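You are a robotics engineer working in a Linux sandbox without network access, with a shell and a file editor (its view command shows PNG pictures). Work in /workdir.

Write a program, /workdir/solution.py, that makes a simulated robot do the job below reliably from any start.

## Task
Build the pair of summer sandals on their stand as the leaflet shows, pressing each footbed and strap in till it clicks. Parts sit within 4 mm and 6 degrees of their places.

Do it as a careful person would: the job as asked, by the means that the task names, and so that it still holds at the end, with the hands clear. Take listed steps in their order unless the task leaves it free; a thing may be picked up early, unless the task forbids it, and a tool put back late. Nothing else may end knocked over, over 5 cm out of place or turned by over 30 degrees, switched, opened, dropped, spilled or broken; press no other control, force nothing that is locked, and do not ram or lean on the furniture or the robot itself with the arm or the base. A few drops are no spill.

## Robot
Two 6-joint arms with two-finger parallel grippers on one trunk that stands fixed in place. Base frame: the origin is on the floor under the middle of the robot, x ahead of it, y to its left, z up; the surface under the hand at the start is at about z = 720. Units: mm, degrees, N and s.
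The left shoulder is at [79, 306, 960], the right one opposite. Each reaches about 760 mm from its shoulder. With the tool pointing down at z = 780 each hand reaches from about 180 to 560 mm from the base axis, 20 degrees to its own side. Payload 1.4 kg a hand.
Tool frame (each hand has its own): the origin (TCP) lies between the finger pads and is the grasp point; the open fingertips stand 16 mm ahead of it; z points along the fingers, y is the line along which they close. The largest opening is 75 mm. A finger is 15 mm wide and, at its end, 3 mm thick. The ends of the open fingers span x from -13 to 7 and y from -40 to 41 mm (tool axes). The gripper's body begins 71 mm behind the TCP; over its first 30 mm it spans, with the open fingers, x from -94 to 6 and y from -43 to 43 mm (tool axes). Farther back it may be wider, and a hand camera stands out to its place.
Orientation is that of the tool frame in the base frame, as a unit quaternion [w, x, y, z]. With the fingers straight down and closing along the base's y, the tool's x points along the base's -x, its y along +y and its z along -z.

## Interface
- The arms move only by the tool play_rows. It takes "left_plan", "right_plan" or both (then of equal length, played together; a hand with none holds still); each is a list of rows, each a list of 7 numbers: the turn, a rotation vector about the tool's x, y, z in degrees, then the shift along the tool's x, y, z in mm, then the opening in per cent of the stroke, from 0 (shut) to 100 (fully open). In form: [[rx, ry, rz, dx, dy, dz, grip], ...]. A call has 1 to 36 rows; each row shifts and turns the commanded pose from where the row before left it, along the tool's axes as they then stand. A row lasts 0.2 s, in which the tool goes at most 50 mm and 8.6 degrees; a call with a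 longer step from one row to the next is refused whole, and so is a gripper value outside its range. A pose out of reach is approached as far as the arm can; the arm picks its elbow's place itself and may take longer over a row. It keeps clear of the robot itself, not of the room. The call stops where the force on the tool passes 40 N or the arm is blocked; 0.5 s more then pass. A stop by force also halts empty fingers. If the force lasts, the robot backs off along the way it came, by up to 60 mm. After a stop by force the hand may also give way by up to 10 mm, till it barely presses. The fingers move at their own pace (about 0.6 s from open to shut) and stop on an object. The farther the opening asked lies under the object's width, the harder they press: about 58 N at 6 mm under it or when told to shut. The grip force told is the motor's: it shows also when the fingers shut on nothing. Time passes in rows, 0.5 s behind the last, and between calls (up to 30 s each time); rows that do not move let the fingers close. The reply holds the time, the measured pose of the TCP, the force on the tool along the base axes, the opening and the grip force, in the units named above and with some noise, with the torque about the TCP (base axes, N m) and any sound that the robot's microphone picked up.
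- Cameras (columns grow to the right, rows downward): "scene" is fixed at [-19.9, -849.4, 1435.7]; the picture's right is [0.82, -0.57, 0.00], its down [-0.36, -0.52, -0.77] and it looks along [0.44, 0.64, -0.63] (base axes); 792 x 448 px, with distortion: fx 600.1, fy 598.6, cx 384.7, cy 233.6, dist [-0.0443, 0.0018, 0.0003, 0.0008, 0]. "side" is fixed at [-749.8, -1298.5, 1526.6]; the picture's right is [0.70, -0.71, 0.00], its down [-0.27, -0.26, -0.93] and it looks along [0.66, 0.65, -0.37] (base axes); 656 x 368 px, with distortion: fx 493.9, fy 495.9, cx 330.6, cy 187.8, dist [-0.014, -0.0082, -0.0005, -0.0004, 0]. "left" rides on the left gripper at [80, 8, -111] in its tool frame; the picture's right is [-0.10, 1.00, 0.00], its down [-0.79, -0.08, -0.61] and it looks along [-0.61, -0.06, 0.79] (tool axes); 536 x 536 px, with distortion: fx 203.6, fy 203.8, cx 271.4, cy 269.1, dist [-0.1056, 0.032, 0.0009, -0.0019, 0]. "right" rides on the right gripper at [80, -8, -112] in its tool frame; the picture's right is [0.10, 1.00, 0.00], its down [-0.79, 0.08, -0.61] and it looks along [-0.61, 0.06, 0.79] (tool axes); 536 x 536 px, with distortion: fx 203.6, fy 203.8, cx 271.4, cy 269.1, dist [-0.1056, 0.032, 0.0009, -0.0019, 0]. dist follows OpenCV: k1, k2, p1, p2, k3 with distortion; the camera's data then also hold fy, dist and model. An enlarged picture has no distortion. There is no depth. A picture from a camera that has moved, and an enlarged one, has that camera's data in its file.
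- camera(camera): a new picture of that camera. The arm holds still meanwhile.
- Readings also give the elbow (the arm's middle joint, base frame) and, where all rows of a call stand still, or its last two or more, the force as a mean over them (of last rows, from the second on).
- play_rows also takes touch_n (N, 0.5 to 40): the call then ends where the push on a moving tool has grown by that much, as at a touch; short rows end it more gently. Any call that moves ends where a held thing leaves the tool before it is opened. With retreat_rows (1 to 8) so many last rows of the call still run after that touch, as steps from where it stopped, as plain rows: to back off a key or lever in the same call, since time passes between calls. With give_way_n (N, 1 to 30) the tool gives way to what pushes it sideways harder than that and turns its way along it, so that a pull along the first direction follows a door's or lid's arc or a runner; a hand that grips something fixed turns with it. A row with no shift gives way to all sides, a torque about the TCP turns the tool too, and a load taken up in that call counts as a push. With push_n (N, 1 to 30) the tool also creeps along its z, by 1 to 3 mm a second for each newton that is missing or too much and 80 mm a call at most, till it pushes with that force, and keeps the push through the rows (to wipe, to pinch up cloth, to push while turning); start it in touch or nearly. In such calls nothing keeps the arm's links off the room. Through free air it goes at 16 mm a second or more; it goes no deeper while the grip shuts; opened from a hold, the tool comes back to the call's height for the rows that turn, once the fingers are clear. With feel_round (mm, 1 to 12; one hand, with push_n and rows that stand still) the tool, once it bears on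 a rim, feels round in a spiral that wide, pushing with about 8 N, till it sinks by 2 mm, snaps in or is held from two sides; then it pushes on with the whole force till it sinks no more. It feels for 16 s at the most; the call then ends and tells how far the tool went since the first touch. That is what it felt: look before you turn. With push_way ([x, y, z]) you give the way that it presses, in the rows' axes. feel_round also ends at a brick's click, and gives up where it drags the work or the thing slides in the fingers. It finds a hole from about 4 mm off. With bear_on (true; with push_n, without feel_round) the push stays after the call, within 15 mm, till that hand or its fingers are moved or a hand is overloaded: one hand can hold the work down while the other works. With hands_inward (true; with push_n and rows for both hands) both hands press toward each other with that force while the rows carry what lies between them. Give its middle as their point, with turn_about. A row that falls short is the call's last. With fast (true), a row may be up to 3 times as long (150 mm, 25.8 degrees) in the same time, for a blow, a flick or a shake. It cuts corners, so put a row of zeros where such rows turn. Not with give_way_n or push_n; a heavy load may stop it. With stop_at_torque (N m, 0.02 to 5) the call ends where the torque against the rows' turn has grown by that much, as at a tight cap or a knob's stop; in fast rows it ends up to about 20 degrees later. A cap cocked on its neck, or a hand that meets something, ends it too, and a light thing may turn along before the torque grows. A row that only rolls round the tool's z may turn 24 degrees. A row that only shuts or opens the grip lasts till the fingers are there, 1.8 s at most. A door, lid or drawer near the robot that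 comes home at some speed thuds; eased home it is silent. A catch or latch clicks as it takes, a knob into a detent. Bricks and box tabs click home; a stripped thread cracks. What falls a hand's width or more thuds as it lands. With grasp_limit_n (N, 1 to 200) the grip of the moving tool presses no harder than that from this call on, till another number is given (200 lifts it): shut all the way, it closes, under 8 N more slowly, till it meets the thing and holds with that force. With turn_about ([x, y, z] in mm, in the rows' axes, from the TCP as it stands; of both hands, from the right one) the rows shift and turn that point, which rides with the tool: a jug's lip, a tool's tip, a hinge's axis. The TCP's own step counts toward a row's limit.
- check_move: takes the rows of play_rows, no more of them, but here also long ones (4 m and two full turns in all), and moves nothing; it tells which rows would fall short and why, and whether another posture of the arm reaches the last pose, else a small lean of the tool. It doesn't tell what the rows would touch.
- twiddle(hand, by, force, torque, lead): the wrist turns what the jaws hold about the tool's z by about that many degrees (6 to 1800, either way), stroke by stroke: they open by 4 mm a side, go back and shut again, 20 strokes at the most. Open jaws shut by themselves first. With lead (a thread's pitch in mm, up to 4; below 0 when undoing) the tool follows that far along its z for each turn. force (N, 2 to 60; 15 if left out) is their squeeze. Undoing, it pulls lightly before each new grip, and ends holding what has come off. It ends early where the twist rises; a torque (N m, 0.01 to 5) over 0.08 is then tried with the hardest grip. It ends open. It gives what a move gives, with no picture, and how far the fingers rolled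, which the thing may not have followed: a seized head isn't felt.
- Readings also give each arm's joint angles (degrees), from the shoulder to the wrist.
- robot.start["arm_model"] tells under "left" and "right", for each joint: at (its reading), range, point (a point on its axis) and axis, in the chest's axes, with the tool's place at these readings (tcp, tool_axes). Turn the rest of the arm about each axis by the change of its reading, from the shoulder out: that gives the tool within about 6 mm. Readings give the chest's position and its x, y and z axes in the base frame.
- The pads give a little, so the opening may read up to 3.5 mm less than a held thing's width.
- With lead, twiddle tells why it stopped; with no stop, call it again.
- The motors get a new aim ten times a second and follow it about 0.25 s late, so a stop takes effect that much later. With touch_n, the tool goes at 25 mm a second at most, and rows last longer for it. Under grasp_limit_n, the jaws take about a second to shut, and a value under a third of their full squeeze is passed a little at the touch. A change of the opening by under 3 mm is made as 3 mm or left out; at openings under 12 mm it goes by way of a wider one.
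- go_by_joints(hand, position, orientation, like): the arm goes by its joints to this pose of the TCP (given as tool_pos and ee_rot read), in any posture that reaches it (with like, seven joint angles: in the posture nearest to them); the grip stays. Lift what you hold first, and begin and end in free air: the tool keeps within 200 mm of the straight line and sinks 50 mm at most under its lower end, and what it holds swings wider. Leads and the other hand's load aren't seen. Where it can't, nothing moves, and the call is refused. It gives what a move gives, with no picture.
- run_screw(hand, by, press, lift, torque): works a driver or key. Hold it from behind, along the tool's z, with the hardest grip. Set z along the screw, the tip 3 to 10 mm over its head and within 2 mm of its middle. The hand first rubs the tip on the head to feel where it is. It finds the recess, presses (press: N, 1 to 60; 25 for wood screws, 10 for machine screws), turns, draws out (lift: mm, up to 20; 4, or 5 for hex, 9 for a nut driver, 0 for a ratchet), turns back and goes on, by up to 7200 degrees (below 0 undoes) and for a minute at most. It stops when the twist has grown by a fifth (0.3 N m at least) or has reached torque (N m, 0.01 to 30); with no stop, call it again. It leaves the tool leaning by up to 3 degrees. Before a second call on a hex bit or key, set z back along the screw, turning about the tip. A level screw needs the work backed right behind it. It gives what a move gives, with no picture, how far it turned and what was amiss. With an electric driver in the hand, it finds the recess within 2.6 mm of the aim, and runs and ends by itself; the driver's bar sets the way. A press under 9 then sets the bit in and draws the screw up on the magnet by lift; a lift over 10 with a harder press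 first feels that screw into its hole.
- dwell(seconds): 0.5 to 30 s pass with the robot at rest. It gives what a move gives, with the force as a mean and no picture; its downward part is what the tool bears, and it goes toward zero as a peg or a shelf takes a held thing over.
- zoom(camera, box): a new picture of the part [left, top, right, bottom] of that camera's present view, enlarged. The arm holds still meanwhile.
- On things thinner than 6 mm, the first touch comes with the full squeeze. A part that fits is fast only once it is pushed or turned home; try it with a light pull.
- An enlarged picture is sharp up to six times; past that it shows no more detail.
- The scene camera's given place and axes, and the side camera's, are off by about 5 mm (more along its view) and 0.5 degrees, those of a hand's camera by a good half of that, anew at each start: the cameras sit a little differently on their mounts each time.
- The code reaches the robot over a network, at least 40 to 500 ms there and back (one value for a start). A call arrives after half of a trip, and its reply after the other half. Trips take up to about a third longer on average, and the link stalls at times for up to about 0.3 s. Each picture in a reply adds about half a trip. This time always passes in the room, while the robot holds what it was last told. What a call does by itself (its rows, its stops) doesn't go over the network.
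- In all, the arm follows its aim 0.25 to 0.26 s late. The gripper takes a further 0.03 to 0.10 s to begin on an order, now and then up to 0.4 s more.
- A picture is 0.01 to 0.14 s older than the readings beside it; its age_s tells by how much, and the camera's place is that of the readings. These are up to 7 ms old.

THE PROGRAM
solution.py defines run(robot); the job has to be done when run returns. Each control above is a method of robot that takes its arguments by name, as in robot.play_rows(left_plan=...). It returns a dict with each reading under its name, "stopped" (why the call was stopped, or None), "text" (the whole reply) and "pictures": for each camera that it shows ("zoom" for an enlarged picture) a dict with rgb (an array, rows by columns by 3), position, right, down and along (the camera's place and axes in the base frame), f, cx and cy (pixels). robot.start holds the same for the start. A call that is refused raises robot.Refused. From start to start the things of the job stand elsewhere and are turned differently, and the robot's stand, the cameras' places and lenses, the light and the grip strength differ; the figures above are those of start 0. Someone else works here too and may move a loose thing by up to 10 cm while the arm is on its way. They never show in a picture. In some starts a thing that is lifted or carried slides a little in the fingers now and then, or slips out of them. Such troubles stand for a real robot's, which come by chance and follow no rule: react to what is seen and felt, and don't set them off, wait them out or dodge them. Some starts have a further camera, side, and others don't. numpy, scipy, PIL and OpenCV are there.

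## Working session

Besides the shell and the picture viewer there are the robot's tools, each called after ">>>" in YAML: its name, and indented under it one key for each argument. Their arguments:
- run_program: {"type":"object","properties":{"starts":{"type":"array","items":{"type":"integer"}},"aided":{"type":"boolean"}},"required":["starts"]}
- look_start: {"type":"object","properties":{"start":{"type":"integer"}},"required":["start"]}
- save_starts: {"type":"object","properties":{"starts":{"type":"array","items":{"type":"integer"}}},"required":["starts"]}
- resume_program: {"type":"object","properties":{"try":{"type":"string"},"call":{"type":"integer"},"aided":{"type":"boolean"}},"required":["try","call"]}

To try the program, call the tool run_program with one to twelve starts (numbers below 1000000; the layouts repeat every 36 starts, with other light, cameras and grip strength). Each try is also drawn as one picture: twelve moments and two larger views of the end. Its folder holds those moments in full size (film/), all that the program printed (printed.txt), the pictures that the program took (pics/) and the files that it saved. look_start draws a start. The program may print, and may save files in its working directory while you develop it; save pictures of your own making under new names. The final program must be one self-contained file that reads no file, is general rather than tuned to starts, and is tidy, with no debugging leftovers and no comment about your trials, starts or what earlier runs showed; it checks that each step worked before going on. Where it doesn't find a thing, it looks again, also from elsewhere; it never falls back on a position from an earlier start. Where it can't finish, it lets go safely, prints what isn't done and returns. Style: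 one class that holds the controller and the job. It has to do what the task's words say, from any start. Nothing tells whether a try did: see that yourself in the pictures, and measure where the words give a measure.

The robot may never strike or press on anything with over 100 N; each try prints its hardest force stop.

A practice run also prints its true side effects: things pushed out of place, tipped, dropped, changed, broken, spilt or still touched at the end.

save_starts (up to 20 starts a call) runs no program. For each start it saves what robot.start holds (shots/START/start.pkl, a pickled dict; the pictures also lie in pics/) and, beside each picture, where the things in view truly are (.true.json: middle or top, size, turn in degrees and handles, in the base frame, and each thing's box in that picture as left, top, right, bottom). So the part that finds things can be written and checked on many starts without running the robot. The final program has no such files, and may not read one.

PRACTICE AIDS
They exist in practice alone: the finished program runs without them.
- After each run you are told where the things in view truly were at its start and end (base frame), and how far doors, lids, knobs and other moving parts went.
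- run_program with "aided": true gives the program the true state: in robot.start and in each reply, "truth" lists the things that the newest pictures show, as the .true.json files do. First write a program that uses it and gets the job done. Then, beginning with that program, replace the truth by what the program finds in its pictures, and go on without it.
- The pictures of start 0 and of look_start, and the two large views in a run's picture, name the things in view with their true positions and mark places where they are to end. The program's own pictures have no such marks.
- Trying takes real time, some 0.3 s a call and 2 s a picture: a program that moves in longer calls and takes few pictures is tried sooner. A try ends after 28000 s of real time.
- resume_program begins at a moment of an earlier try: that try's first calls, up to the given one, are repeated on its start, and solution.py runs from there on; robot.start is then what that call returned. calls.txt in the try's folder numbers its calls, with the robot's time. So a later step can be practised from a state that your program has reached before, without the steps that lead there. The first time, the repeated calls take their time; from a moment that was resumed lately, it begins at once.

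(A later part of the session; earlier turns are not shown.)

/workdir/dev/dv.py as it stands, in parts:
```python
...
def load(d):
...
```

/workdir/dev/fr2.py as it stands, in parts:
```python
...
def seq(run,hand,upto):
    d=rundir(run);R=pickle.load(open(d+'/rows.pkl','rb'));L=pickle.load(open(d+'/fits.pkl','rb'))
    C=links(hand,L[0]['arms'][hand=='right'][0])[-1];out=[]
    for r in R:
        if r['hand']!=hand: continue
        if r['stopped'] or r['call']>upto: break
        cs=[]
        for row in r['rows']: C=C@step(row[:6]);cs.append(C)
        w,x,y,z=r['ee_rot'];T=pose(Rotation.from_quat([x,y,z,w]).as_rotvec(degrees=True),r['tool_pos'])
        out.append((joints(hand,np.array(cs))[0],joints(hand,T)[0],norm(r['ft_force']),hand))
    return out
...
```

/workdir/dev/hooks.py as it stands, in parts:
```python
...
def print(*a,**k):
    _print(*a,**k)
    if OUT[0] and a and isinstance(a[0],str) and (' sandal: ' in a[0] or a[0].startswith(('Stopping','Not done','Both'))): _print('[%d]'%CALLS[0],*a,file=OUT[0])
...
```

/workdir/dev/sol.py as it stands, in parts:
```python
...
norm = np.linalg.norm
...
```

>>> run_program:
  starts: [0,2,5,9,12,22,25,30]
  aided: true

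```text
start 0: the program ran to its end; ended at 1260 s after 779 calls; force stops 0; side effects: none; picture: runs/022_start0/film.png
truly, at the start (base frame, mm): sandal stand middle [443.0, -98.0, 740.0], turned -91.0 degrees; left cork platform middle [476.0, 112.0, 741.0], turned -91.0 degrees; right cork platform middle [470.0, -309.0, 741.0], turned -91.0 degrees; left footbed middle [469.0, -436.0, 735.0], turned -91.0 degrees; red toe strap middle [507.0, -540.0, 740.0], turned -1.0 degrees; white middle strap middle [369.0, 314.0, 739.0], turned -6.0 degrees; blue instep strap middle [300.0, -351.0, 773.0], turned -91.0 degrees; right footbed middle [478.0, 238.0, 735.0], turned -91.0 degrees; red toe strap middle [489.0, 319.0, 755.0], turned -1.0 degrees; white middle strap middle [298.0, -478.0, 763.0], turned -91.0 degrees; blue instep strap middle [307.0, 158.0, 773.0], turned -91.0 degrees; floral shorts middle [409.0, 469.0, 754.0], its own corners (two of the hem, then the upper outer ends) [[399.0, 423.0, 721.0], [528.0, 432.0, 721.0], [528.0, 536.0, 725.0], [379.0, 562.0, 722.0]], the middle of its top edge [485.0, 489.0, 721.0], 18% lying open; teal felt board middle [438.0, -98.0, 728.0], turned -91.0 degrees
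truly, at the end (base frame, mm): sandal stand middle [444.0, -99.0, 740.0], turned -91.0 degrees; left cork platform middle [446.0, -36.0, 755.0], turned -91.0 degrees; right cork platform middle [444.0, -162.0, 755.0], turned -90.0 degrees; left footbed middle [446.0, -36.0, 769.0], turned -91.0 degrees; red toe strap middle [525.0, -158.0, 775.0], turned 89.0 degrees; white middle strap middle [483.0, -164.0, 783.0], turned 90.0 degrees; blue instep strap middle [437.0, -167.0, 793.0], turned 90.0 degrees; right footbed middle [444.0, -161.0, 769.0], turned -90.0 degrees; red toe strap middle [526.0, -41.0, 775.0], turned -91.0 degrees; white middle strap middle [484.0, -35.0, 783.0], turned 88.0 degrees; blue instep strap middle [439.0, -30.0, 793.0], turned -92.0 degrees; floral shorts middle [409.0, 469.0, 754.0], its own corners (two of the hem, then the upper outer ends) [[399.0, 423.0, 721.0], [528.0, 432.0, 721.0], [528.0, 536.0, 725.0], [379.0, 562.0, 722.0]], the middle of its top edge [485.0, 489.0, 721.0], 18% lying open
[779] Both sandals are built.

start 2: the program ran to its end; ended at 1464 s after 743 calls; force stops 0; side effects: none; picture: runs/022_start2/film.png
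truly, at the start (base frame, mm): sandal stand middle [400.0, -84.0, 740.0], turned -90.0 degrees; left cork platform middle [429.0, 127.0, 741.0], turned -90.0 degrees; right cork platform middle [430.0, -294.0, 741.0], turned -90.0 degrees; left footbed middle [431.0, -421.0, 735.0], turned -90.0 degrees; red toe strap middle [366.0, -504.0, 739.0], turned -155.0 degrees; white middle strap middle [258.0, 298.0, 763.0], turned -90.0 degrees; blue instep strap middle [261.0, -339.0, 773.0], turned -90.0 degrees; right footbed middle [428.0, 253.0, 735.0], turned -90.0 degrees; red toe strap middle [438.0, 334.0, 755.0], turned 0.0 degrees; white middle strap middle [513.0, -606.0, 730.0], turned 23.0 degrees; blue instep strap middle [259.0, 171.0, 773.0], turned -90.0 degrees; floral shorts middle [359.0, 469.0, 754.0], its own corners (two of the hem, then the upper outer ends) [[349.0, 423.0, 721.0], [478.0, 432.0, 721.0], [477.0, 536.0, 725.0], [329.0, 562.0, 722.0]], the middle of its top edge [435.0, 489.0, 721.0], 18% lying open; teal felt board middle [395.0, -84.0, 728.0], turned -90.0 degrees
truly, at the end (base frame, mm): sandal stand middle [400.0, -84.0, 740.0], turned -90.0 degrees; left cork platform middle [401.0, -21.0, 755.0], turned -91.0 degrees; right cork platform middle [401.0, -146.0, 755.0], turned -90.0 degrees; left footbed middle [401.0, -22.0, 769.0], turned -90.0 degrees; red toe strap middle [481.0, -26.0, 775.0], turned 90.0 degrees; white middle strap middle [439.0, -20.0, 783.0], turned -91.0 degrees; blue instep strap middle [393.0, -151.0, 793.0], turned 90.0 degrees; right footbed middle [401.0, -145.0, 769.0], turned -90.0 degrees; red toe strap middle [481.0, -142.0, 775.0], turned -90.0 degrees; white middle strap middle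 [439.0, -148.0, 783.0], turned 91.0 degrees; blue instep strap middle [394.0, -15.0, 793.0], turned -91.0 degrees; floral shorts middle [359.0, 469.0, 754.0], its own corners (two of the hem, then the upper outer ends) [[349.0, 423.0, 721.0], [478.0, 432.0, 721.0], [477.0, 536.0, 725.0], [329.0, 562.0, 722.0]], the middle of its top edge [435.0, 489.0, 721.0], 18% lying open
[743] Both sandals are built.

start 5: the program ran to its end; ended at 1305 s after 789 calls; force stops 0; side effects: none; picture: runs/022_start5/film.png
truly, at the start (base frame, mm): sandal stand middle [497.0, 23.0, 740.0], turned 180.0 degrees; left cork platform middle [481.0, 227.0, 741.0], turned -90.0 degrees; right cork platform middle [481.0, -194.0, 741.0], turned -90.0 degrees; left footbed middle [481.0, -321.0, 735.0], turned -90.0 degrees; red toe strap middle [429.0, -409.0, 739.0], turned -151.0 degrees; white middle strap middle [307.0, 368.0, 739.0], turned 18.0 degrees; blue instep strap middle [311.0, -239.0, 773.0], turned -90.0 degrees; right footbed middle [480.0, 353.0, 735.0], turned -90.0 degrees; red toe strap middle [260.0, 287.0, 732.0], turned 90.0 degrees; white middle strap middle [304.0, -409.0, 735.0], turned -12.0 degrees; blue instep strap middle [311.0, 271.0, 773.0], turned -90.0 degrees; teal felt board middle [446.0, 16.0, 728.0], turned -90.0 degrees
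truly, at the end (base frame, mm): sandal stand middle [497.0, 23.0, 740.0], turned 180.0 degrees; left cork platform middle [560.0, 23.0, 755.0], turned -180.0 degrees; right cork platform middle [436.0, 26.0, 755.0], turned -179.0 degrees; left footbed middle [560.0, 23.0, 769.0], turned -180.0 degrees; red toe strap middle [557.0, -58.0, 775.0], turned 180.0 degrees; white middle strap middle [562.0, -16.0, 783.0], turned 0.0 degrees; blue instep strap middle [566.0, 30.0, 793.0], turned 0.0 degrees; right footbed middle [436.0, 26.0, 769.0], turned -179.0 degrees; red toe strap middle [441.0, -55.0, 775.0], turned 1.0 degrees; white middle strap middle [434.0, -13.0, 783.0], turned -180.0 degrees; blue instep strap middle [430.0, 33.0, 793.0], turned 1.0 degrees; floral shorts middle [409.0, 569.0, 754.0], its own corners (two of the hem, then the upper outer ends) [[399.0, 523.0, 721.0], [528.0, 532.0, 721.0], [528.0, 636.0, 725.0], [379.0, 662.0, 722.0]], the middle of its top edge [485.0, 589.0, 721.0], 18% lying open
[431] right sandal: no free way for the left arm
[552] left sandal: the white strap can't be put down as it is held
[789] Both sandals are built.

start 9: the program ran to its end; ended at 1438 s after 805 calls; force stops 0; side effects: none; picture: runs/022_start9/film.png
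truly, at the start (base frame, mm): sandal stand middle [351.0, -109.0, 740.0], turned -90.0 degrees; left cork platform middle [379.0, 102.0, 741.0], turned -90.0 degrees; right cork platform middle [382.0, -319.0, 741.0], turned -90.0 degrees; left footbed middle [383.0, -446.0, 735.0], turned -90.0 degrees; red toe strap middle [208.0, -504.0, 737.0], turned -11.0 degrees; white middle strap middle [208.0, 272.0, 763.0], turned -90.0 degrees; blue instep strap middle [212.0, -365.0, 773.0], turned -90.0 degrees; right footbed middle [379.0, 228.0, 735.0], turned -90.0 degrees; red toe strap middle [277.0, 330.0, 738.0], turned -165.0 degrees; white middle strap middle [413.0, -603.0, 733.0], turned 48.0 degrees; blue instep strap middle [209.0, 145.0, 773.0], turned -90.0 degrees; teal felt board middle [346.0, -109.0, 728.0], turned -90.0 degrees; leaflet middle [660.0, -165.0, 853.0], turned -92.0 degrees
truly, at the end (base frame, mm): sandal stand middle [351.0, -109.0, 740.0], turned -90.0 degrees; left cork platform middle [352.0, -46.0, 755.0], turned -90.0 degrees; right cork platform middle [352.0, -171.0, 755.0], turned -89.0 degrees; left footbed middle [352.0, -46.0, 769.0], turned -90.0 degrees; red toe strap middle [432.0, -50.0, 775.0], turned 90.0 degrees; white middle strap middle [390.0, -172.0, 783.0], turned 91.0 degrees; blue instep strap middle [344.0, -176.0, 793.0], turned 91.0 degrees; right footbed middle [352.0, -170.0, 769.0], turned -89.0 degrees; red toe strap middle [432.0, -166.0, 775.0], turned 91.0 degrees; white middle strap middle [390.0, -44.0, 783.0], turned 89.0 degrees; blue instep strap middle [344.0, -40.0, 793.0], turned -91.0 degrees; floral shorts middle [309.0, 469.0, 753.0], its own corners (two of the hem, then the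 upper outer ends) [[299.0, 423.0, 721.0], [428.0, 432.0, 721.0], [427.0, 536.0, 725.0], [279.0, 562.0, 722.0]], the middle of its top edge [385.0, 489.0, 721.0], 18% lying open
[226] right sandal: the fingers missed the right footbed
[805] Both sandals are built.

start 12: the program ran to its end; ended at 1251 s after 736 calls; force stops 0; side effects: none; picture: runs/022_start12/film.png
truly, at the start (base frame, mm): sandal stand middle [408.0, -92.0, 740.0], turned -92.0 degrees; left cork platform middle [444.0, 117.0, 741.0], turned -92.0 degrees; right cork platform middle [432.0, -303.0, 741.0], turned -92.0 degrees; left footbed middle [429.0, -430.0, 735.0], turned -92.0 degrees; red toe strap middle [438.0, -578.0, 735.0], turned -84.0 degrees; white middle strap middle [260.0, 277.0, 737.0], turned 160.0 degrees; blue instep strap middle [261.0, -343.0, 773.0], turned -92.0 degrees; right footbed middle [448.0, 244.0, 735.0], turned -92.0 degrees; red toe strap middle [460.0, 325.0, 755.0], turned -2.0 degrees; white middle strap middle [232.0, -571.0, 730.0], turned -39.0 degrees; blue instep strap middle [276.0, 167.0, 773.0], turned -92.0 degrees; floral shorts middle [359.0, 469.0, 754.0], its own corners (two of the hem, then the upper outer ends) [[349.0, 423.0, 721.0], [478.0, 432.0, 721.0], [477.0, 536.0, 725.0], [329.0, 562.0, 722.0]], the middle of its top edge [435.0, 489.0, 721.0], 18% lying open; teal felt board middle [403.0, -92.0, 728.0], turned -92.0 degrees
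truly, at the end (base frame, mm): sandal stand middle [409.0, -92.0, 740.0], turned -92.0 degrees; left cork platform middle [410.0, -30.0, 755.0], turned -92.0 degrees; right cork platform middle [408.0, -154.0, 755.0], turned -91.0 degrees; left footbed middle [410.0, -31.0, 769.0], turned -92.0 degrees; red toe strap middle [488.0, -152.0, 775.0], turned 89.0 degrees; white middle strap middle [446.0, -157.0, 783.0], turned 90.0 degrees; blue instep strap middle [400.0, -160.0, 793.0], turned 89.0 degrees; right footbed middle [408.0, -154.0, 769.0], turned -91.0 degrees; red toe strap middle [490.0, -38.0, 775.0], turned -93.0 degrees; white middle strap middle [448.0, -30.0, 783.0], turned 88.0 degrees; blue instep strap middle [403.0, -24.0, 793.0], turned -93.0 degrees; floral shorts middle [359.0, 469.0, 754.0], its own corners (two of the hem, then the upper outer ends) [[349.0, 423.0, 721.0], [478.0, 432.0, 721.0], [477.0, 536.0, 725.0], [329.0, 562.0, 722.0]], the middle of its top edge [435.0, 489.0, 721.0], 18% lying open
[736] Both sandals are built.

start 22: the program ran to its end; ended at 2151 s after 1082 calls; force stops 3, the hardest at 46 N; side effects: none; picture: runs/022_start22/film.png
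truly, at the start (base frame, mm): sandal stand middle [428.0, -101.0, 740.0], turned 89.0 degrees; left cork platform middle [493.0, 110.0, 741.0], turned -89.0 degrees; right cork platform middle [497.0, -310.0, 741.0], turned -89.0 degrees; left footbed middle [498.0, -437.0, 735.0], turned -89.0 degrees; red toe strap middle [578.0, -526.0, 739.0], turned 17.0 degrees; white middle strap middle [365.0, 313.0, 739.0], turned 35.0 degrees; blue instep strap middle [328.0, -357.0, 773.0], turned -89.0 degrees; right footbed middle [491.0, 237.0, 735.0], turned -89.0 degrees; red toe strap middle [501.0, 318.0, 755.0], turned 1.0 degrees; white middle strap middle [416.0, -562.0, 736.0], turned 159.0 degrees; blue instep strap middle [322.0, 153.0, 773.0], turned -89.0 degrees; floral shorts middle [409.0, 469.0, 754.0], its own corners (two of the hem, then the upper outer ends) [[399.0, 423.0, 721.0], [528.0, 432.0, 721.0], [528.0, 536.0, 725.0], [379.0, 562.0, 722.0]], the middle of its top edge [485.0, 489.0, 721.0], 18% lying open; teal felt board middle [460.0, -100.0, 728.0], turned -89.0 degrees
truly, at the end (base frame, mm): sandal stand middle [428.0, -101.0, 740.0], turned 89.0 degrees; left cork platform middle [427.0, -162.0, 755.0], turned 88.0 degrees; right cork platform middle [430.0, -38.0, 755.0], turned 90.0 degrees; left footbed middle [427.0, -162.0, 769.0], turned 88.0 degrees; red toe strap middle [347.0, -156.0, 775.0], turned 89.0 degrees; white middle strap middle [389.0, -163.0, 783.0], turned 88.0 degrees; blue instep strap middle [434.0, -168.0, 793.0], turned -91.0 degrees; right footbed middle [430.0, -39.0, 769.0], turned 89.0 degrees; red toe strap middle [349.0, -42.0, 775.0], turned -91.0 degrees; white middle strap middle [391.0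, -36.0, 783.0], turned 90.0 degrees; blue instep strap middle [437.0, -33.0, 793.0], turned -90.0 degrees; floral shorts middle [409.0, 469.0, 753.0], its own corners (two of the hem, then the upper outer ends) [[399.0, 423.0, 721.0], [528.0, 432.0, 721.0], [528.0, 536.0, 725.0], [379.0, 562.0, 722.0]], the middle of its top edge [485.0, 489.0, 721.0], 18% lying open
[247] left sandal: the right arm didn't get there: None
[249] left sandal: the right arm didn't get there: stopped in row 24 (right hand): the force on the tool passed its limit at 42 N (the readings are from after the stop); the commanded pose is now the measured one
[251] left sandal: the right arm didn't get there: stopped in row 7 (right hand): the force on the tool passed its limit at 46 N (the readings are from after the stop); the commanded pose is now the measured one
[323] left sandal: the left platform slipped out of the fingers
[348] left sandal: the right arm didn't get there: None
[350] left sandal: the right arm didn't get there: stopped in row 25 (right hand): the force on the tool passed its limit at 44 N (the readings are from after the stop); the commanded pose is now the measured one
[668] left sandal: the red strap can't be put down as it is held
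[977] left sandal: the blue strap isn't where it was
[1082] Both sandals are built.

start 25: the program ran to its end; ended at 5041 s after 2890 calls; force stops 0; side effects: none; picture: runs/022_start25/film.png
truly, at the start (base frame, mm): sandal stand middle [460.0, 0.0, 740.0], turned -90.0 degrees; left cork platform middle [490.0, 210.0, 741.0], turned -90.0 degrees; right cork platform middle [490.0, -211.0, 741.0], turned -90.0 degrees; left footbed middle [490.0, -337.0, 735.0], turned -90.0 degrees; red toe strap middle [409.0, -430.0, 736.0], turned 67.0 degrees; white middle strap middle [313.0, 387.0, 739.0], turned 163.0 degrees; blue instep strap middle [320.0, -255.0, 773.0], turned -90.0 degrees; right footbed middle [490.0, 337.0, 735.0], turned -90.0 degrees; red toe strap middle [398.0, 438.0, 739.0], turned -12.0 degrees; white middle strap middle [502.0, -512.0, 730.0], turned 100.0 degrees; blue instep strap middle [320.0, 255.0, 773.0], turned -90.0 degrees; floral shorts middle [409.0, 569.0, 754.0], its own corners (two of the hem, then the upper outer ends) [[399.0, 523.0, 721.0], [528.0, 532.0, 721.0], [528.0, 636.0, 725.0], [379.0, 662.0, 722.0]], the middle of its top edge [485.0, 589.0, 721.0], 18% lying open
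truly, at the end (base frame, mm): sandal stand middle [460.0, 0.0, 740.0], turned -90.0 degrees; left cork platform middle [459.0, 61.0, 755.0], turned -90.0 degrees; right cork platform middle [456.0, -61.0, 755.0], turned -89.0 degrees; left footbed middle [459.0, 61.0, 769.0], turned -90.0 degrees; red toe strap middle [741.0, -219.0, 746.0], turned 90.0 degrees; white middle strap middle [313.0, 387.0, 739.0], turned 163.0 degrees; blue instep strap middle [320.0, -255.0, 773.0], turned -90.0 degrees; right footbed middle [456.0, -60.0, 769.0], turned -89.0 degrees; red toe strap middle [536.0, -55.0, 775.0], turned 92.0 degrees; white middle strap middle [502.0, -512.0, 730.0], turned 100.0 degrees; blue instep strap middle [320.0, 255.0, 773.0], turned -90.0 degrees; floral shorts middle [409.0, 569.0, 753.0], its own corners (two of the hem, then the upper outer ends) [[399.0, 523.0, 721.0], [528.0, 532.0, 721.0], [528.0, 636.0, 725.0], [379.0, 662.0, 722.0]], the middle of its top edge [485.0, 589.0, 721.0], 18% lying open
[184] right sandal: the right platform slipped out of the fingers
[456] left sandal: the red strap slipped out of the fingers
[608] left sandal: can't find the red strap
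[828] left sandal: can't find the red strap
[1034] left sandal: can't find the red strap
[1234] left sandal: can't find the red strap
[1454] left sandal: can't find the red strap
[1478] left sandal: no way to bring the red strap to its place
[1685] left sandal: can't find the red strap
[1768] left sandal: there is no room for the fingers at the red strap
[1993] left sandal: can't find the red strap
[2212] left sandal: can't find the red strap
[2446] left sandal: can't find the red strap
[2663] left sandal: can't find the red strap
[2889] left sandal: can't find the red strap
[2889] Stopping: gave up on the red strap
[2890] Not done: red strap (left sandal), white strap (left sandal), white strap (right sandal), blue strap (left sandal), blue strap (right sandal)

start 30: the program ran to its end; ended at 1235 s after 729 calls; force stops 0; side effects: none; picture: runs/022_start30/film.png
truly, at the start (base frame, mm): sandal stand middle [410.0, 0.0, 740.0], turned -90.0 degrees; left cork platform middle [485.0, 205.0, 741.0], turned 88.0 degrees; right cork platform middle [440.0, -211.0, 741.0], turned -90.0 degrees; left footbed middle [440.0, -337.0, 735.0], turned -90.0 degrees; red toe strap middle [350.0, -495.0, 730.0], turned -148.0 degrees; white middle strap middle [338.0, 420.0, 740.0], turned 40.0 degrees; blue instep strap middle [270.0, -255.0, 773.0], turned -90.0 degrees; right footbed middle [440.0, 337.0, 735.0], turned -90.0 degrees; red toe strap middle [216.0, 408.0, 734.0], turned -62.0 degrees; white middle strap middle [524.0, -470.0, 735.0], turned 75.0 degrees; blue instep strap middle [270.0, 255.0, 773.0], turned -90.0 degrees; floral shorts middle [359.0, 569.0, 753.0], its own corners (two of the hem, then the upper outer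 ends) [[349.0, 523.0, 721.0], [478.0, 532.0, 721.0], [478.0, 636.0, 725.0], [329.0, 662.0, 722.0]], the middle of its top edge [435.0, 589.0, 721.0], 18% lying open; teal felt board middle [405.0, 0.0, 728.0], turned -90.0 degrees; leaflet middle [703.0, -86.0, 853.0], turned -91.0 degrees
truly, at the end (base frame, mm): sandal stand middle [410.0, 0.0, 740.0], turned -90.0 degrees; left cork platform middle [409.0, 63.0, 755.0], turned -89.0 degrees; right cork platform middle [410.0, -62.0, 755.0], turned -90.0 degrees; left footbed middle [409.0, 62.0, 769.0], turned -89.0 degrees; red toe strap middle [490.0, 60.0, 775.0], turned 91.0 degrees; white middle strap middle [448.0, -64.0, 783.0], turned 90.0 degrees; blue instep strap middle [402.0, -68.0, 793.0], turned -90.0 degrees; right footbed middle [410.0, -62.0, 769.0], turned -90.0 degrees; red toe strap middle [490.0, -58.0, 775.0], turned 91.0 degrees; white middle strap middle [448.0, 65.0, 783.0], turned 91.0 degrees; blue instep strap middle [402.0, 68.0, 793.0], turned -90.0 degrees; floral shorts middle [359.0, 568.0, 753.0], its own corners (two of the hem, then the upper outer ends) [[349.0, 523.0, 721.0], [478.0, 532.0, 721.0], [478.0, 636.0, 725.0], [329.0, 662.0, 722.0]], the middle of its top edge [435.0, 589.0, 721.0], 18% lying open
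[729] Both sandals are built.
```

```bash
cd /workdir; awk 'NR%15==0' /tmp/mon.txt | head -12; pkill -f mon.sh; grep -H '^calls' runs/022*/log.txt; python3 dev/lg.py 022s22 170 360 | cut -c1-330
```

```text
01:07:45 1864 2120 2.81 n=33 259 224 224 
01:12:46 1707 2277 1.57 n=33 253 234 228 
01:17:47 1685 2299 0.90 n=33 254 235 212 
01:22:48 1679 2305 1.54 n=33 256 224 216 
01:27:48 1157 2827 1.03 n=22 217 210 204 
01:32:49 704 3279 0.48 n=9 232 211 21 
01:37:49 719 3265 0.41 n=9 249 212 21 
01:42:50 548 3436 0.25 n=5 250 21 16 
01:47:50 529 3455 0.36 n=5 251 21 16 
01:52:50 652 3332 0.21 n=5 343 21 16 
01:57:51 634 3350 0.27 n=5 333 21 16 
02:02:52 540 3444 0.32 n=5 254 21 16 
runs/022_start0/log.txt:calls 779 cpu 171 MB 484
runs/022_start12/log.txt:calls 736 cpu 127 MB 505
runs/022_start2/log.txt:calls 743 cpu 140 MB 486
runs/022_start22/log.txt:calls 1082 cpu 162 MB 505
runs/022_start25/log.txt:calls 2890 cpu 1459 MB 480
runs/022_start30/log.txt:calls 729 cpu 150 MB 505
runs/022_start5/log.txt:calls 789 cpu 137 MB 486
runs/022_start9/log.txt:calls 805 cpu 222 MB 504
 l:rp.53/216 l:rp.43/218!9 l:ST.69/89 l:ST.71/87 r:ST.99/53 l:ST.68/88 l:ST.81/77 r:rp.78/165 l:rp.53/222 l:rp.40/218!7 s1.0(3) r:ST.99/57 l:ST.69/95 l:ST.83/80 r:rp.83/169 l:rp.61/227 l:rp.45/218!5 s1.1(3) r:ST.99/58 l:ST.91/77 r:rp.83/173 l:rp.68/222 l:rp.48/192!4 in:True [-0.2 -0.2 -0. 0.3 -0.2 0.1] s2.4(1) r:rp.83/170 l:rp.7
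[198 t=442] TAKE right left platform at [485.8 105.1 728.9] w 53.4 toolz [5. 0. -9.] cost 3.3 q [51. 67. 53. 37. 111. 46.] r:lp.73/214 s1.8(3) s1.2(3) s3.5(2) r:lp.73/122
[215 t=476] PUT right left platform REST [481.3 -333.8 728.9] opening 54.3 toolz [4. 2. -9.] cost 0 q [-11. 32. 121. 2. 73. -36.] r:lp.73/120!4 s0.4(3) s3.0(4) s1.8(1) r:lp.75/209
[233 t=513] TAKE right left platform at [482.4 -334.4 729. ] w 53.4 toolz [0. -0. -10.] cost 2.0 q [-2. 48. 90. 39. 91. -31.] r:lp.78/227 s1.2(1) s2.8(3) s1.6(1) r:lp.72/76
[245 t=533] PUT right left platform REST [325.1 -387.4 729. ] opening 53.7 toolz [-0. -0. -10.] cost 0 q [-16. 26. 133. 19. 92. -103.]
left sandal: the right arm didn't get there: None
[247 t=546] BACK OFF
[248 t=547] PUT right left platform REST [325.1 -387.4 729. ] opening 53.7 toolz [-0. -0. -10.] cost 0 q [-16. 26. 133. 19. 92. -103.]
[249] stopped in row 24 (right hand): the force on the tool passed its limit [[-1.0, -0.5, 3.9]]
left sandal: the right arm didn't get there: stopped in row 24 (right hand): the force on the tool passed its limit at 42 N (the readings are from after the stop); the commanded pose is now the measured one
[249 t=553] BACK OFF
[250 t=555] PUT right left platform REST [325.1 -387.4 729. ] opening 53.7 toolz [-0. -0. -10.] cost 0 q [-16. 26. 133. 19. 92. -103.]
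[251] stopped in row 7 (right hand): the force on the tool passed its limit [[0.5, 0.9, 3.7]]
left sandal: the right arm didn't get there: stopped in row 7 (right hand): the force on the tool passed its limit at 46 N (the readings are from after the stop); the commanded pose is now the measured one
[251 t=557] BACK OFF
[252 t=558] PUT right left platform REST [428.1 -307.1 728.9] opening 53.7 toolz [-0. 0. -10.] cost 0 q [1. 40. 106. 31. 90. 13.] r:lp.67/82!3 r:lp.66/85!4 s0.9(4) s2.0(4) s0.4(1) r:lp.82/234
[271 t=592] TAKE right left platform at [428.9 -306.7 728.8] w 53.4 toolz [1. -0. -10.] cost 2.1 q [2. 34. 115. 21. 93. 13.] r:lp.82/230 s0.7(2) s1.8(1) r:lp.63/116 r:lp.64/116
[281 t=608] PUT right left platform REST [427.8 -307.2 728.9] opening 53.7 toolz [1. -0. -10.] cost 0 q [2. 34. 115. 21. 92. 13.] r:lp.63/114 r:lp.61/114 s0.4(4) r:lp.81/213
[294 t=628] TAKE right left platform at [428.7 -306.8 728.7] w 54.8 toolz [0. -0. -10.] cost 3.0 q [2. 38. 109. 30. 91. 13.] r:lp.82/223 s0.5(1) s0.9(1) s1.5(1) r:lp.76/93
[304 t=643] PUT right left platform REST [427.6 -307.3 728.9] opening 54.9 toolz [0. -0. -10.] cost 0 q [2. 38. 110. 30. 91. 13.] r:lp.76/95 s0.8(1) r:lp.81/219
[314 t=658] TAKE right left platform at [427.6 -307. 728.8] w 53.4 toolz [0. -0. -10.] cost 4.0 q [1. 40. 107. 31. 91. 12.] r:lp.83/196 s0.7(2) s1.0(1)
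[323] stopped in row 7 (right hand): the held thing left the tool; the comma [[2.9, -0.8, -0.7]]
left sandal: the left platform slipped out of the fingers
[323 t=673] BACK OFF
[323 t=673] LOCATE left platform
[323 t=673] OVERVIEW right [427 -308]
FOUND left platform [421.5 -307.4 726.5] off truth [-14.2 -7.1 -2.6]
[331 t=680] CONFIRM left platform r:lp.80/266 r:lp.77/254 r:BO.88/76 sure True
[336 t=695] TAKE right left platform at [422.1 -307.1 729.1] w 53.4 toolz [0. 0. -10.] cost 4.0 q [1. 39. 109. 30. 91. 12.] r:lp.82/204 s0.9(1) s0.6(1) s1.9(1) r:lp.70/78
[346 t=715] PUT right left platform REST [324.1 -387.8 729. ] opening 53.4 toolz [0. -0. -10.] cost 0 q [-17. 25. 134. 18. 91. -103.]
left sandal: the right arm didn't get there: None
[348 t=728] BACK OFF
[349 t=729] PUT right left platform REST [324.1 -387.8 729. ] opening 53.7 toolz [0. -0. -10.] cost 0 q [-17. 25. 134. 18. 91. -103.]
[350] stopped in row 25 (right hand): the force on the tool passed its limit [[-0.3, 0.8, 5.7]]
left sandal: the right arm didn't get there: stopped in row 25 (right hand): the force on the tool passed its limit at 44 N (the readings are from after the stop); the commanded pose is now the measured one
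[350 t=736] BACK OFF
[351 t=737] PUT right left platform REST [324.1 -387.8 729. ] opening 53.7 toolz [0. -0. -10.] cost 0 q [-17. 25. 134. 18. 91. -103.] r:lp.69/57!8 r:lp.67/58!8
[355] stopped in row 4 (right hand): the force on the tool changed by as muc [[0.4, -1.1, -0.2]] s4.5(1)
```

```bash
cd /workdir; grep FOUND runs/022_start22/log.txt | head -20; cat dev/rw.py; python3 dev/rw.py 022s22 244 252; ls runs/022_start22/film runs/022_start22/cp | tr '\n' ' '
```

```text
  FOUND stand [ 428.3 -102.   729. ] off truth [ 0.3 -1.   0.5]
  FOUND left platform [482.7 108.  729.2] off truth [-10.1  -4.6   0.2]
  FOUND right platform [ 481.9 -315.9  729.2] off truth [-15.   -3.4   0.3]
  FOUND white strap [344.3 308.3 751. ] off truth [-10.4 -18.6  12.2]
  FOUND blue strap [316.7 158.8 736.9] off truth [-5.2  5.1 -8.5]
  FOUND right footbed [483.4 228.3 730.1] off truth [-7.6 -5.5  1.2]
  FOUND left footbed [ 481.4 -444.2  733.9] off truth [-16.5 -10.5   5. ]
  FOUND red strap [ 561.5 -530.4  736.3] off truth [-14.  -12.9  -2.5]
  FOUND white strap [ 395.1 -590.7  728.2] off truth [-14.6 -12.8  -5.3]
  FOUND blue strap [ 315.  -364.   739.5] off truth [-13.   -7.1  -5.9]
  FOUND red strap [501.3 308.9 742.4] off truth [ 0.  -9.1 -3.8]
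  FOUND left platform [ 421.5 -307.4  726.5] off truth [-14.2  -7.1  -2.6]
  FOUND blue strap [ 334.7 -361.   740.1] off truth [-14.7  -8.1  -3.8]
"""rw.py RUN from to: row data"""
import sys,glob,pickle,numpy as np
np.set_printoptions(precision=1,suppress=True,linewidth=200)
d=sorted(glob.glob('/workdir/runs/%s*'%sys.argv[1].replace('s','_start')),key=len)[0]
for r in pickle.load(open(d+'/rows.pkl','rb')):
    if int(sys.argv[2])<=r['call']<=int(sys.argv[3]):
        print(r['call'],r['hand'][0],'n',len(r['rows']),'d',r['rows'][:,:6].sum(0),'pos',np.array(r['tool_pos']),'F',np.array(r['ft_force']),'q',np.array(r['joint angles'])[[0,1,3,4,5,6]],'o',r['opening'],r['opt'] or '',(r['stopped'] or '')[:25],r['heard'] or '')
244 r n 1 d [ 0.4 -0.5  0.  -2.3 -1.3 -3.2] pos [ 453.7 -342.7  788.3] F [ 1.6 -0.4 -1.9] q [ -2.3  43.7  88.9  45.2  91.4 -31.1] o 53.7   
246 r n 36 d [ -0.1   0.6 -57.6 164.9  31.1 -44.8] pos [ 327.3 -425.   838.7] F [-2.3  0.8  3.9] q [ -15.7    9.1  129.5   38.3   91.6 -102.4] o 53.7   
247 r n 10 d [-0.   0.1  0.   2.7 -4.9 49.3] pos [ 328.3 -425.7  822. ] F [-5.8  0.2 35.6] q [ -16.4   12.9  129.    36.9   90.6 -103.4] o 53.7   
248 r n 1 d [ -0.7  -1.2  -0.6  -2.1   2.4 -40.2] pos [ 328.4 -424.6  828.2] F [-1.4 -0.1 -0.1] q [ -16.3   11.9  128.5   38.2   90.5 -103.3] o 53.7   
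249 r n 25 d [ 0.7  1.2  0.7  0.9 -1.4 47. ] pos [ 325.4 -422.8  828.2] F [-1.  -0.5  3.9] q [ -16.1   12.1  128.1   39.5   90.5 -102.7] o 53.7  stopped in row 24 (right  
250 r n 1 d [-1.8 -1.4 -0.3 -1.9  0.7  0.3] pos [ 326.4 -423.   827.4] F [0.7 0.4 4.3] q [ -16.4   13.6  126.4   41.3   90.  -103.1] o 53.7   
251 r n 7 d [ 3.   2.3  0.4  5.6 -5.8 45.4] pos [ 322.3 -421.6  827.3] F [0.5 0.9 3.7] q [ -16.3   12.8  127.3   41.2   90.1 -103. ] o 53.7  stopped in row 7 (right h 
252 r n 1 d [-0.2  0.1  0.  -1.2  4.2  0.2] pos [ 321.1 -422.3  827.7] F [0.  0.9 7.4] q [ -16.4   12.1  128.2   40.3   90.2 -103. ] o 53.7   
runs/022_start22/cp: 1004.pkl 1017.pkl 1028.pkl 1062.pkl 1075.pkl 130.pkl 141.pkl 153.pkl 164.pkl 198.pkl 215.pkl 233.pkl 245.pkl 248.pkl 250.pkl 271.pkl 294.pkl 314.pkl 323.pkl 346.pkl 349.pkl 351.pkl 361.pkl 372.pkl 411.pkl 422.pkl 438.pkl 449.pkl 481.pkl 496.pkl 508.pkl 519.pkl 529.pkl 561.pkl 574.pkl 587.pkl 601.pkl 613.pkl 625.pkl 634.pkl 647.pkl 657.pkl 670.pkl 700.pkl 714.pkl 727.pkl 763.pkl 775.pkl 790.pkl 822.pkl 834.pkl 849.pkl 863.pkl 873.pkl 906.pkl 917.pkl 932.pkl 962.pkl 973.pkl 979.pkl  runs/022_start22/film: 00_0s.png 01_65s.png 02_125s.png 03_188s.png 04_309s.png 05_487s.png 06_745s.png 07_981s.png 08_1215s.png 09_1420s.png 10_1748s.png 11_2151s.png 
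```

View /workdir/runs/022_start22/film.png

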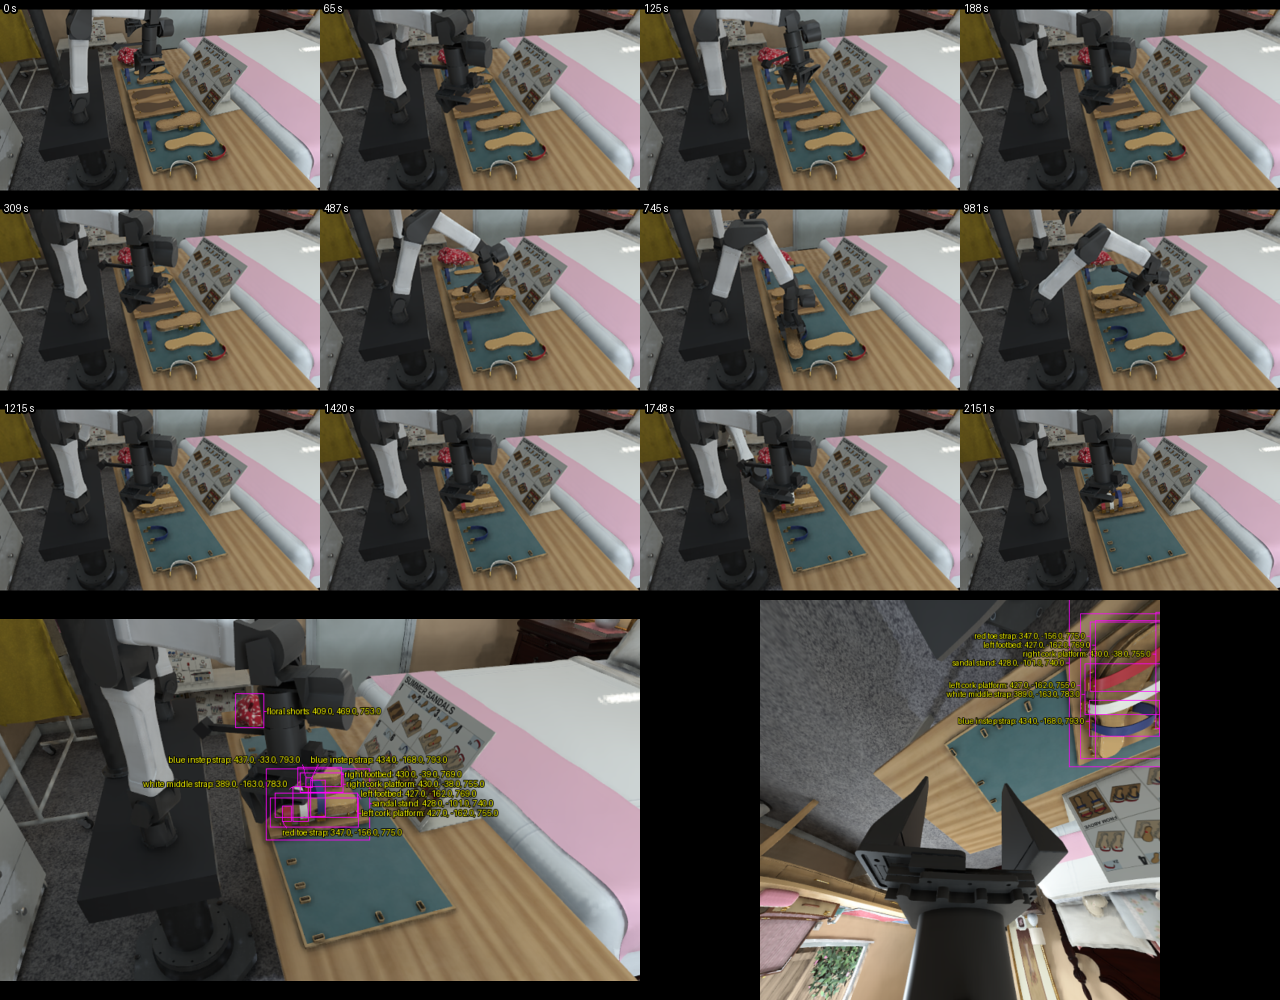

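```bash
cd /workdir; python3 dev/lg.py 022s25 170 200 | cut -c1-400;python3 dev/lg.py 022s25 430 470 | cut -c1-400; python3 dev/rw.py 022s25 180 184; python3 dev/rw.py 022s25 448 457; cat > dev/th.py <<'E'
"""th.py RUN: truth history"""
import sys,glob,pickle,numpy as np
d=sorted(glob.glob('/workdir/runs/%s*'%sys.argv[1].replace('s','_start')),key=len)[0]
L=pickle.load(open(d+'/fits.pkl','rb'));last={};hi=int(sys.argv[3]) if len(sys.argv)>3 else 1e9;lo=int(sys.argv[2]) if len(sys.argv)>2 else 0
seen=set()
for f in L:
    for t in f['truth']:
        k=(t['name'],tuple(np.round(np.array(t['centre'])/4)));c=np.array(t['centre'])
        old=last.setdefault(t['name'],[])
        if not any(np.linalg.norm(c-o)<4 for o in old):
            if lo<=f['call']<=hi and len(old)>=(2 if 'strap' in t['name'] else 1): print(f['call'],t['name'],t['centre'],t['yaw'],t.get('tilt'))
            old.append(c)
E
python3 dev/th.py 022s25 430 3000
```

```text
 r:rp.76/235 s1.0(3) s0.7(1) s2.4(1) r:rp.60/104 r:rp.59/104
[183 t=358] PUT right right platform right opening 53.6 toolz [1. -0. -10.] cost 0 q [33. 45. 90. 35. 96. 34.]
[184] stopped in row 12 (right hand): the held thing left the tool; the comm [[-2.8, -2.4, 0.0]]
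right sandal: the right platform slipped out of the fingers
[184 t=362] BACK OFF
[185 t=363] LOCATE right platform
[185 t=363] OVERVIEW right [459 -77]
[193 t=368] OVERVIEW right [494 -79]
FOUND right platform [463.7 -112. 741. ] off truth [-8.1 -4. -9.8]
[200 t=373] CONFIRM right platform
 r:ST.78/26 r:rs.88/118 s1.0(2) [441] HEARD snap [[0.4, 0.4, 17.1]] clicked True
[443 t=724] TAKE right red strap at [387. -431.1 734.1] w 2.6 toolz [2. 1. -10.] cost 3.2 q [-19. 37. 113. 19. 82. -87.] r:rs.89/164 s0.9(2) s0.8(1) r:rs.81/109
[454 t=743] PUT right red strap left opening 2.5 toolz [10. 1. -1.] cost 5.2 q [53. 69. 88. -57. 139. -81.] [456] HEARD thud stopped in row 4 (right hand): the held thing left the tool; the comma [[1.5, -0.3, 0.2]]
left sandal: the red strap slipped out of the fingers
[456 t=752] BACK OFF
[458 t=754] LOCATE red strap
[458 t=754] OVERVIEW right [530 -197]
[466 t=761] OVERVIEW right [490 -165]
180 r n 1 d [-0.  0.  0.  0.  0.  0.] pos [ 447.8 -213.1  752.3] F [-1.2  0.8  0.4] q [12.6 43.1 99.  28.1 93.4 13.5] o 53.6   
181 r n 7 d [ -0.1   0.1   0.   -6.8  -2.1 -38.2] pos [ 441.9 -215.   783.4] F [ 1.3  0.1 -1.7] q [12.5 39.2 97.5 35.  93.4 13.4] o 53.6   
182 r n 1 d [-0.2 -1.1  0.1 -5.1  0.9 -5.6] pos [ 446.9 -213.8  790.2] F [-0.8 -0.2 -1.6] q [12.5 38.5 96.7 35.3 93.4 13.4] o 53.6   
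184 r n 13 d [ -2.   -1.7   0.2  31.5 154.8 -20.6] pos [423.9 -66.2 809.5] F [-2.8 -2.4  0. ] q [31.8 40.8 87.7 40.2 95.9 32.8] o 0.0  stopped in row 12 (right  
448 r n 1 d [-0.2  0.1  0.3  1.4  3.2  2.8] pos [ 427.3 -447.   774.8] F [ 0.7 -0.4  0.7] q [-19.   31.8 114.3  21.7  81.7 -87.3] o 21.1   
449 r n 1 d [-0.2  0.1  0.2  0.7  0.6  1. ] pos [ 426.9 -448.2  773.5] F [ 1.7 -1.3  0.1] q [-19.1  32.2 113.9  22.   81.8 -87. ] o 21.1   
450 r n 4 d [-0.1 -0.  -0.2  0.5  1.6 21.4] pos [ 430.1 -446.3  752.4] F [0.7 0.4 1.2] q [-18.7  35.8 113.9  18.3  81.8 -86.6] o 21.1 {'touch_n': 8}  
451 r n 1 d [-0.  0. -0.  0.  0.  0.] pos [ 430.9 -446.8  752.7] F [-0.7 -0.9  1.3] q [-18.8  35.8 113.9  18.2  81.8 -86.6] o 2.5   
452 r n 7 d [  0.2   0.   -0.   -5.6  -8.6 -39.2] pos [ 428.1 -446.3  788.3] F [-1.4 -0.2 -0.4] q [-18.8  30.5 112.3  25.9  81.8 -86.7] o 2.5   
453 r n 1 d [ 0.5  0.  -0.1 -0.7 -2.5 -2.7] pos [ 430.5 -446.7  792.3] F [-1.2  0.8 -0.3] q [-18.8  29.9 112.1  26.   81.8 -86.6] o 2.5   
455 r n 36 d [  38.3    8.7  -24.6 -235.8 -104.   -79. ] pos [ 545.6 -237.7  920. ] F [ 0.3 -1.   0.9] q [ 19.6  21.5 115.5  -4.  112.6 -83.2] o 2.5   
456 r n 36 d [  35.    -7.7    9.9 -290.    53.5  -31.9] pos [ 549.7 -180.1  926.8] F [ 1.5 -0.3  0.2] q [ 27.4  25.  116.  -15.3 119.1 -82.8] o 0.0  stopped in row 4 (right h thud
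457 l n 1 d [-0.3  0.  -0.1  0.  -0.8  2. ] pos [ 252.7  459.3 1013.7] F [1.5 0.8 1.8] q [-39.6   0.7  95.6  78.8  90.9   3.5] o 75.0   
454 red toe strap [410.0, -430.0, 775.0] 66.0 82
501 red toe strap [741.0, -219.0, 746.0] 90.0 176
```

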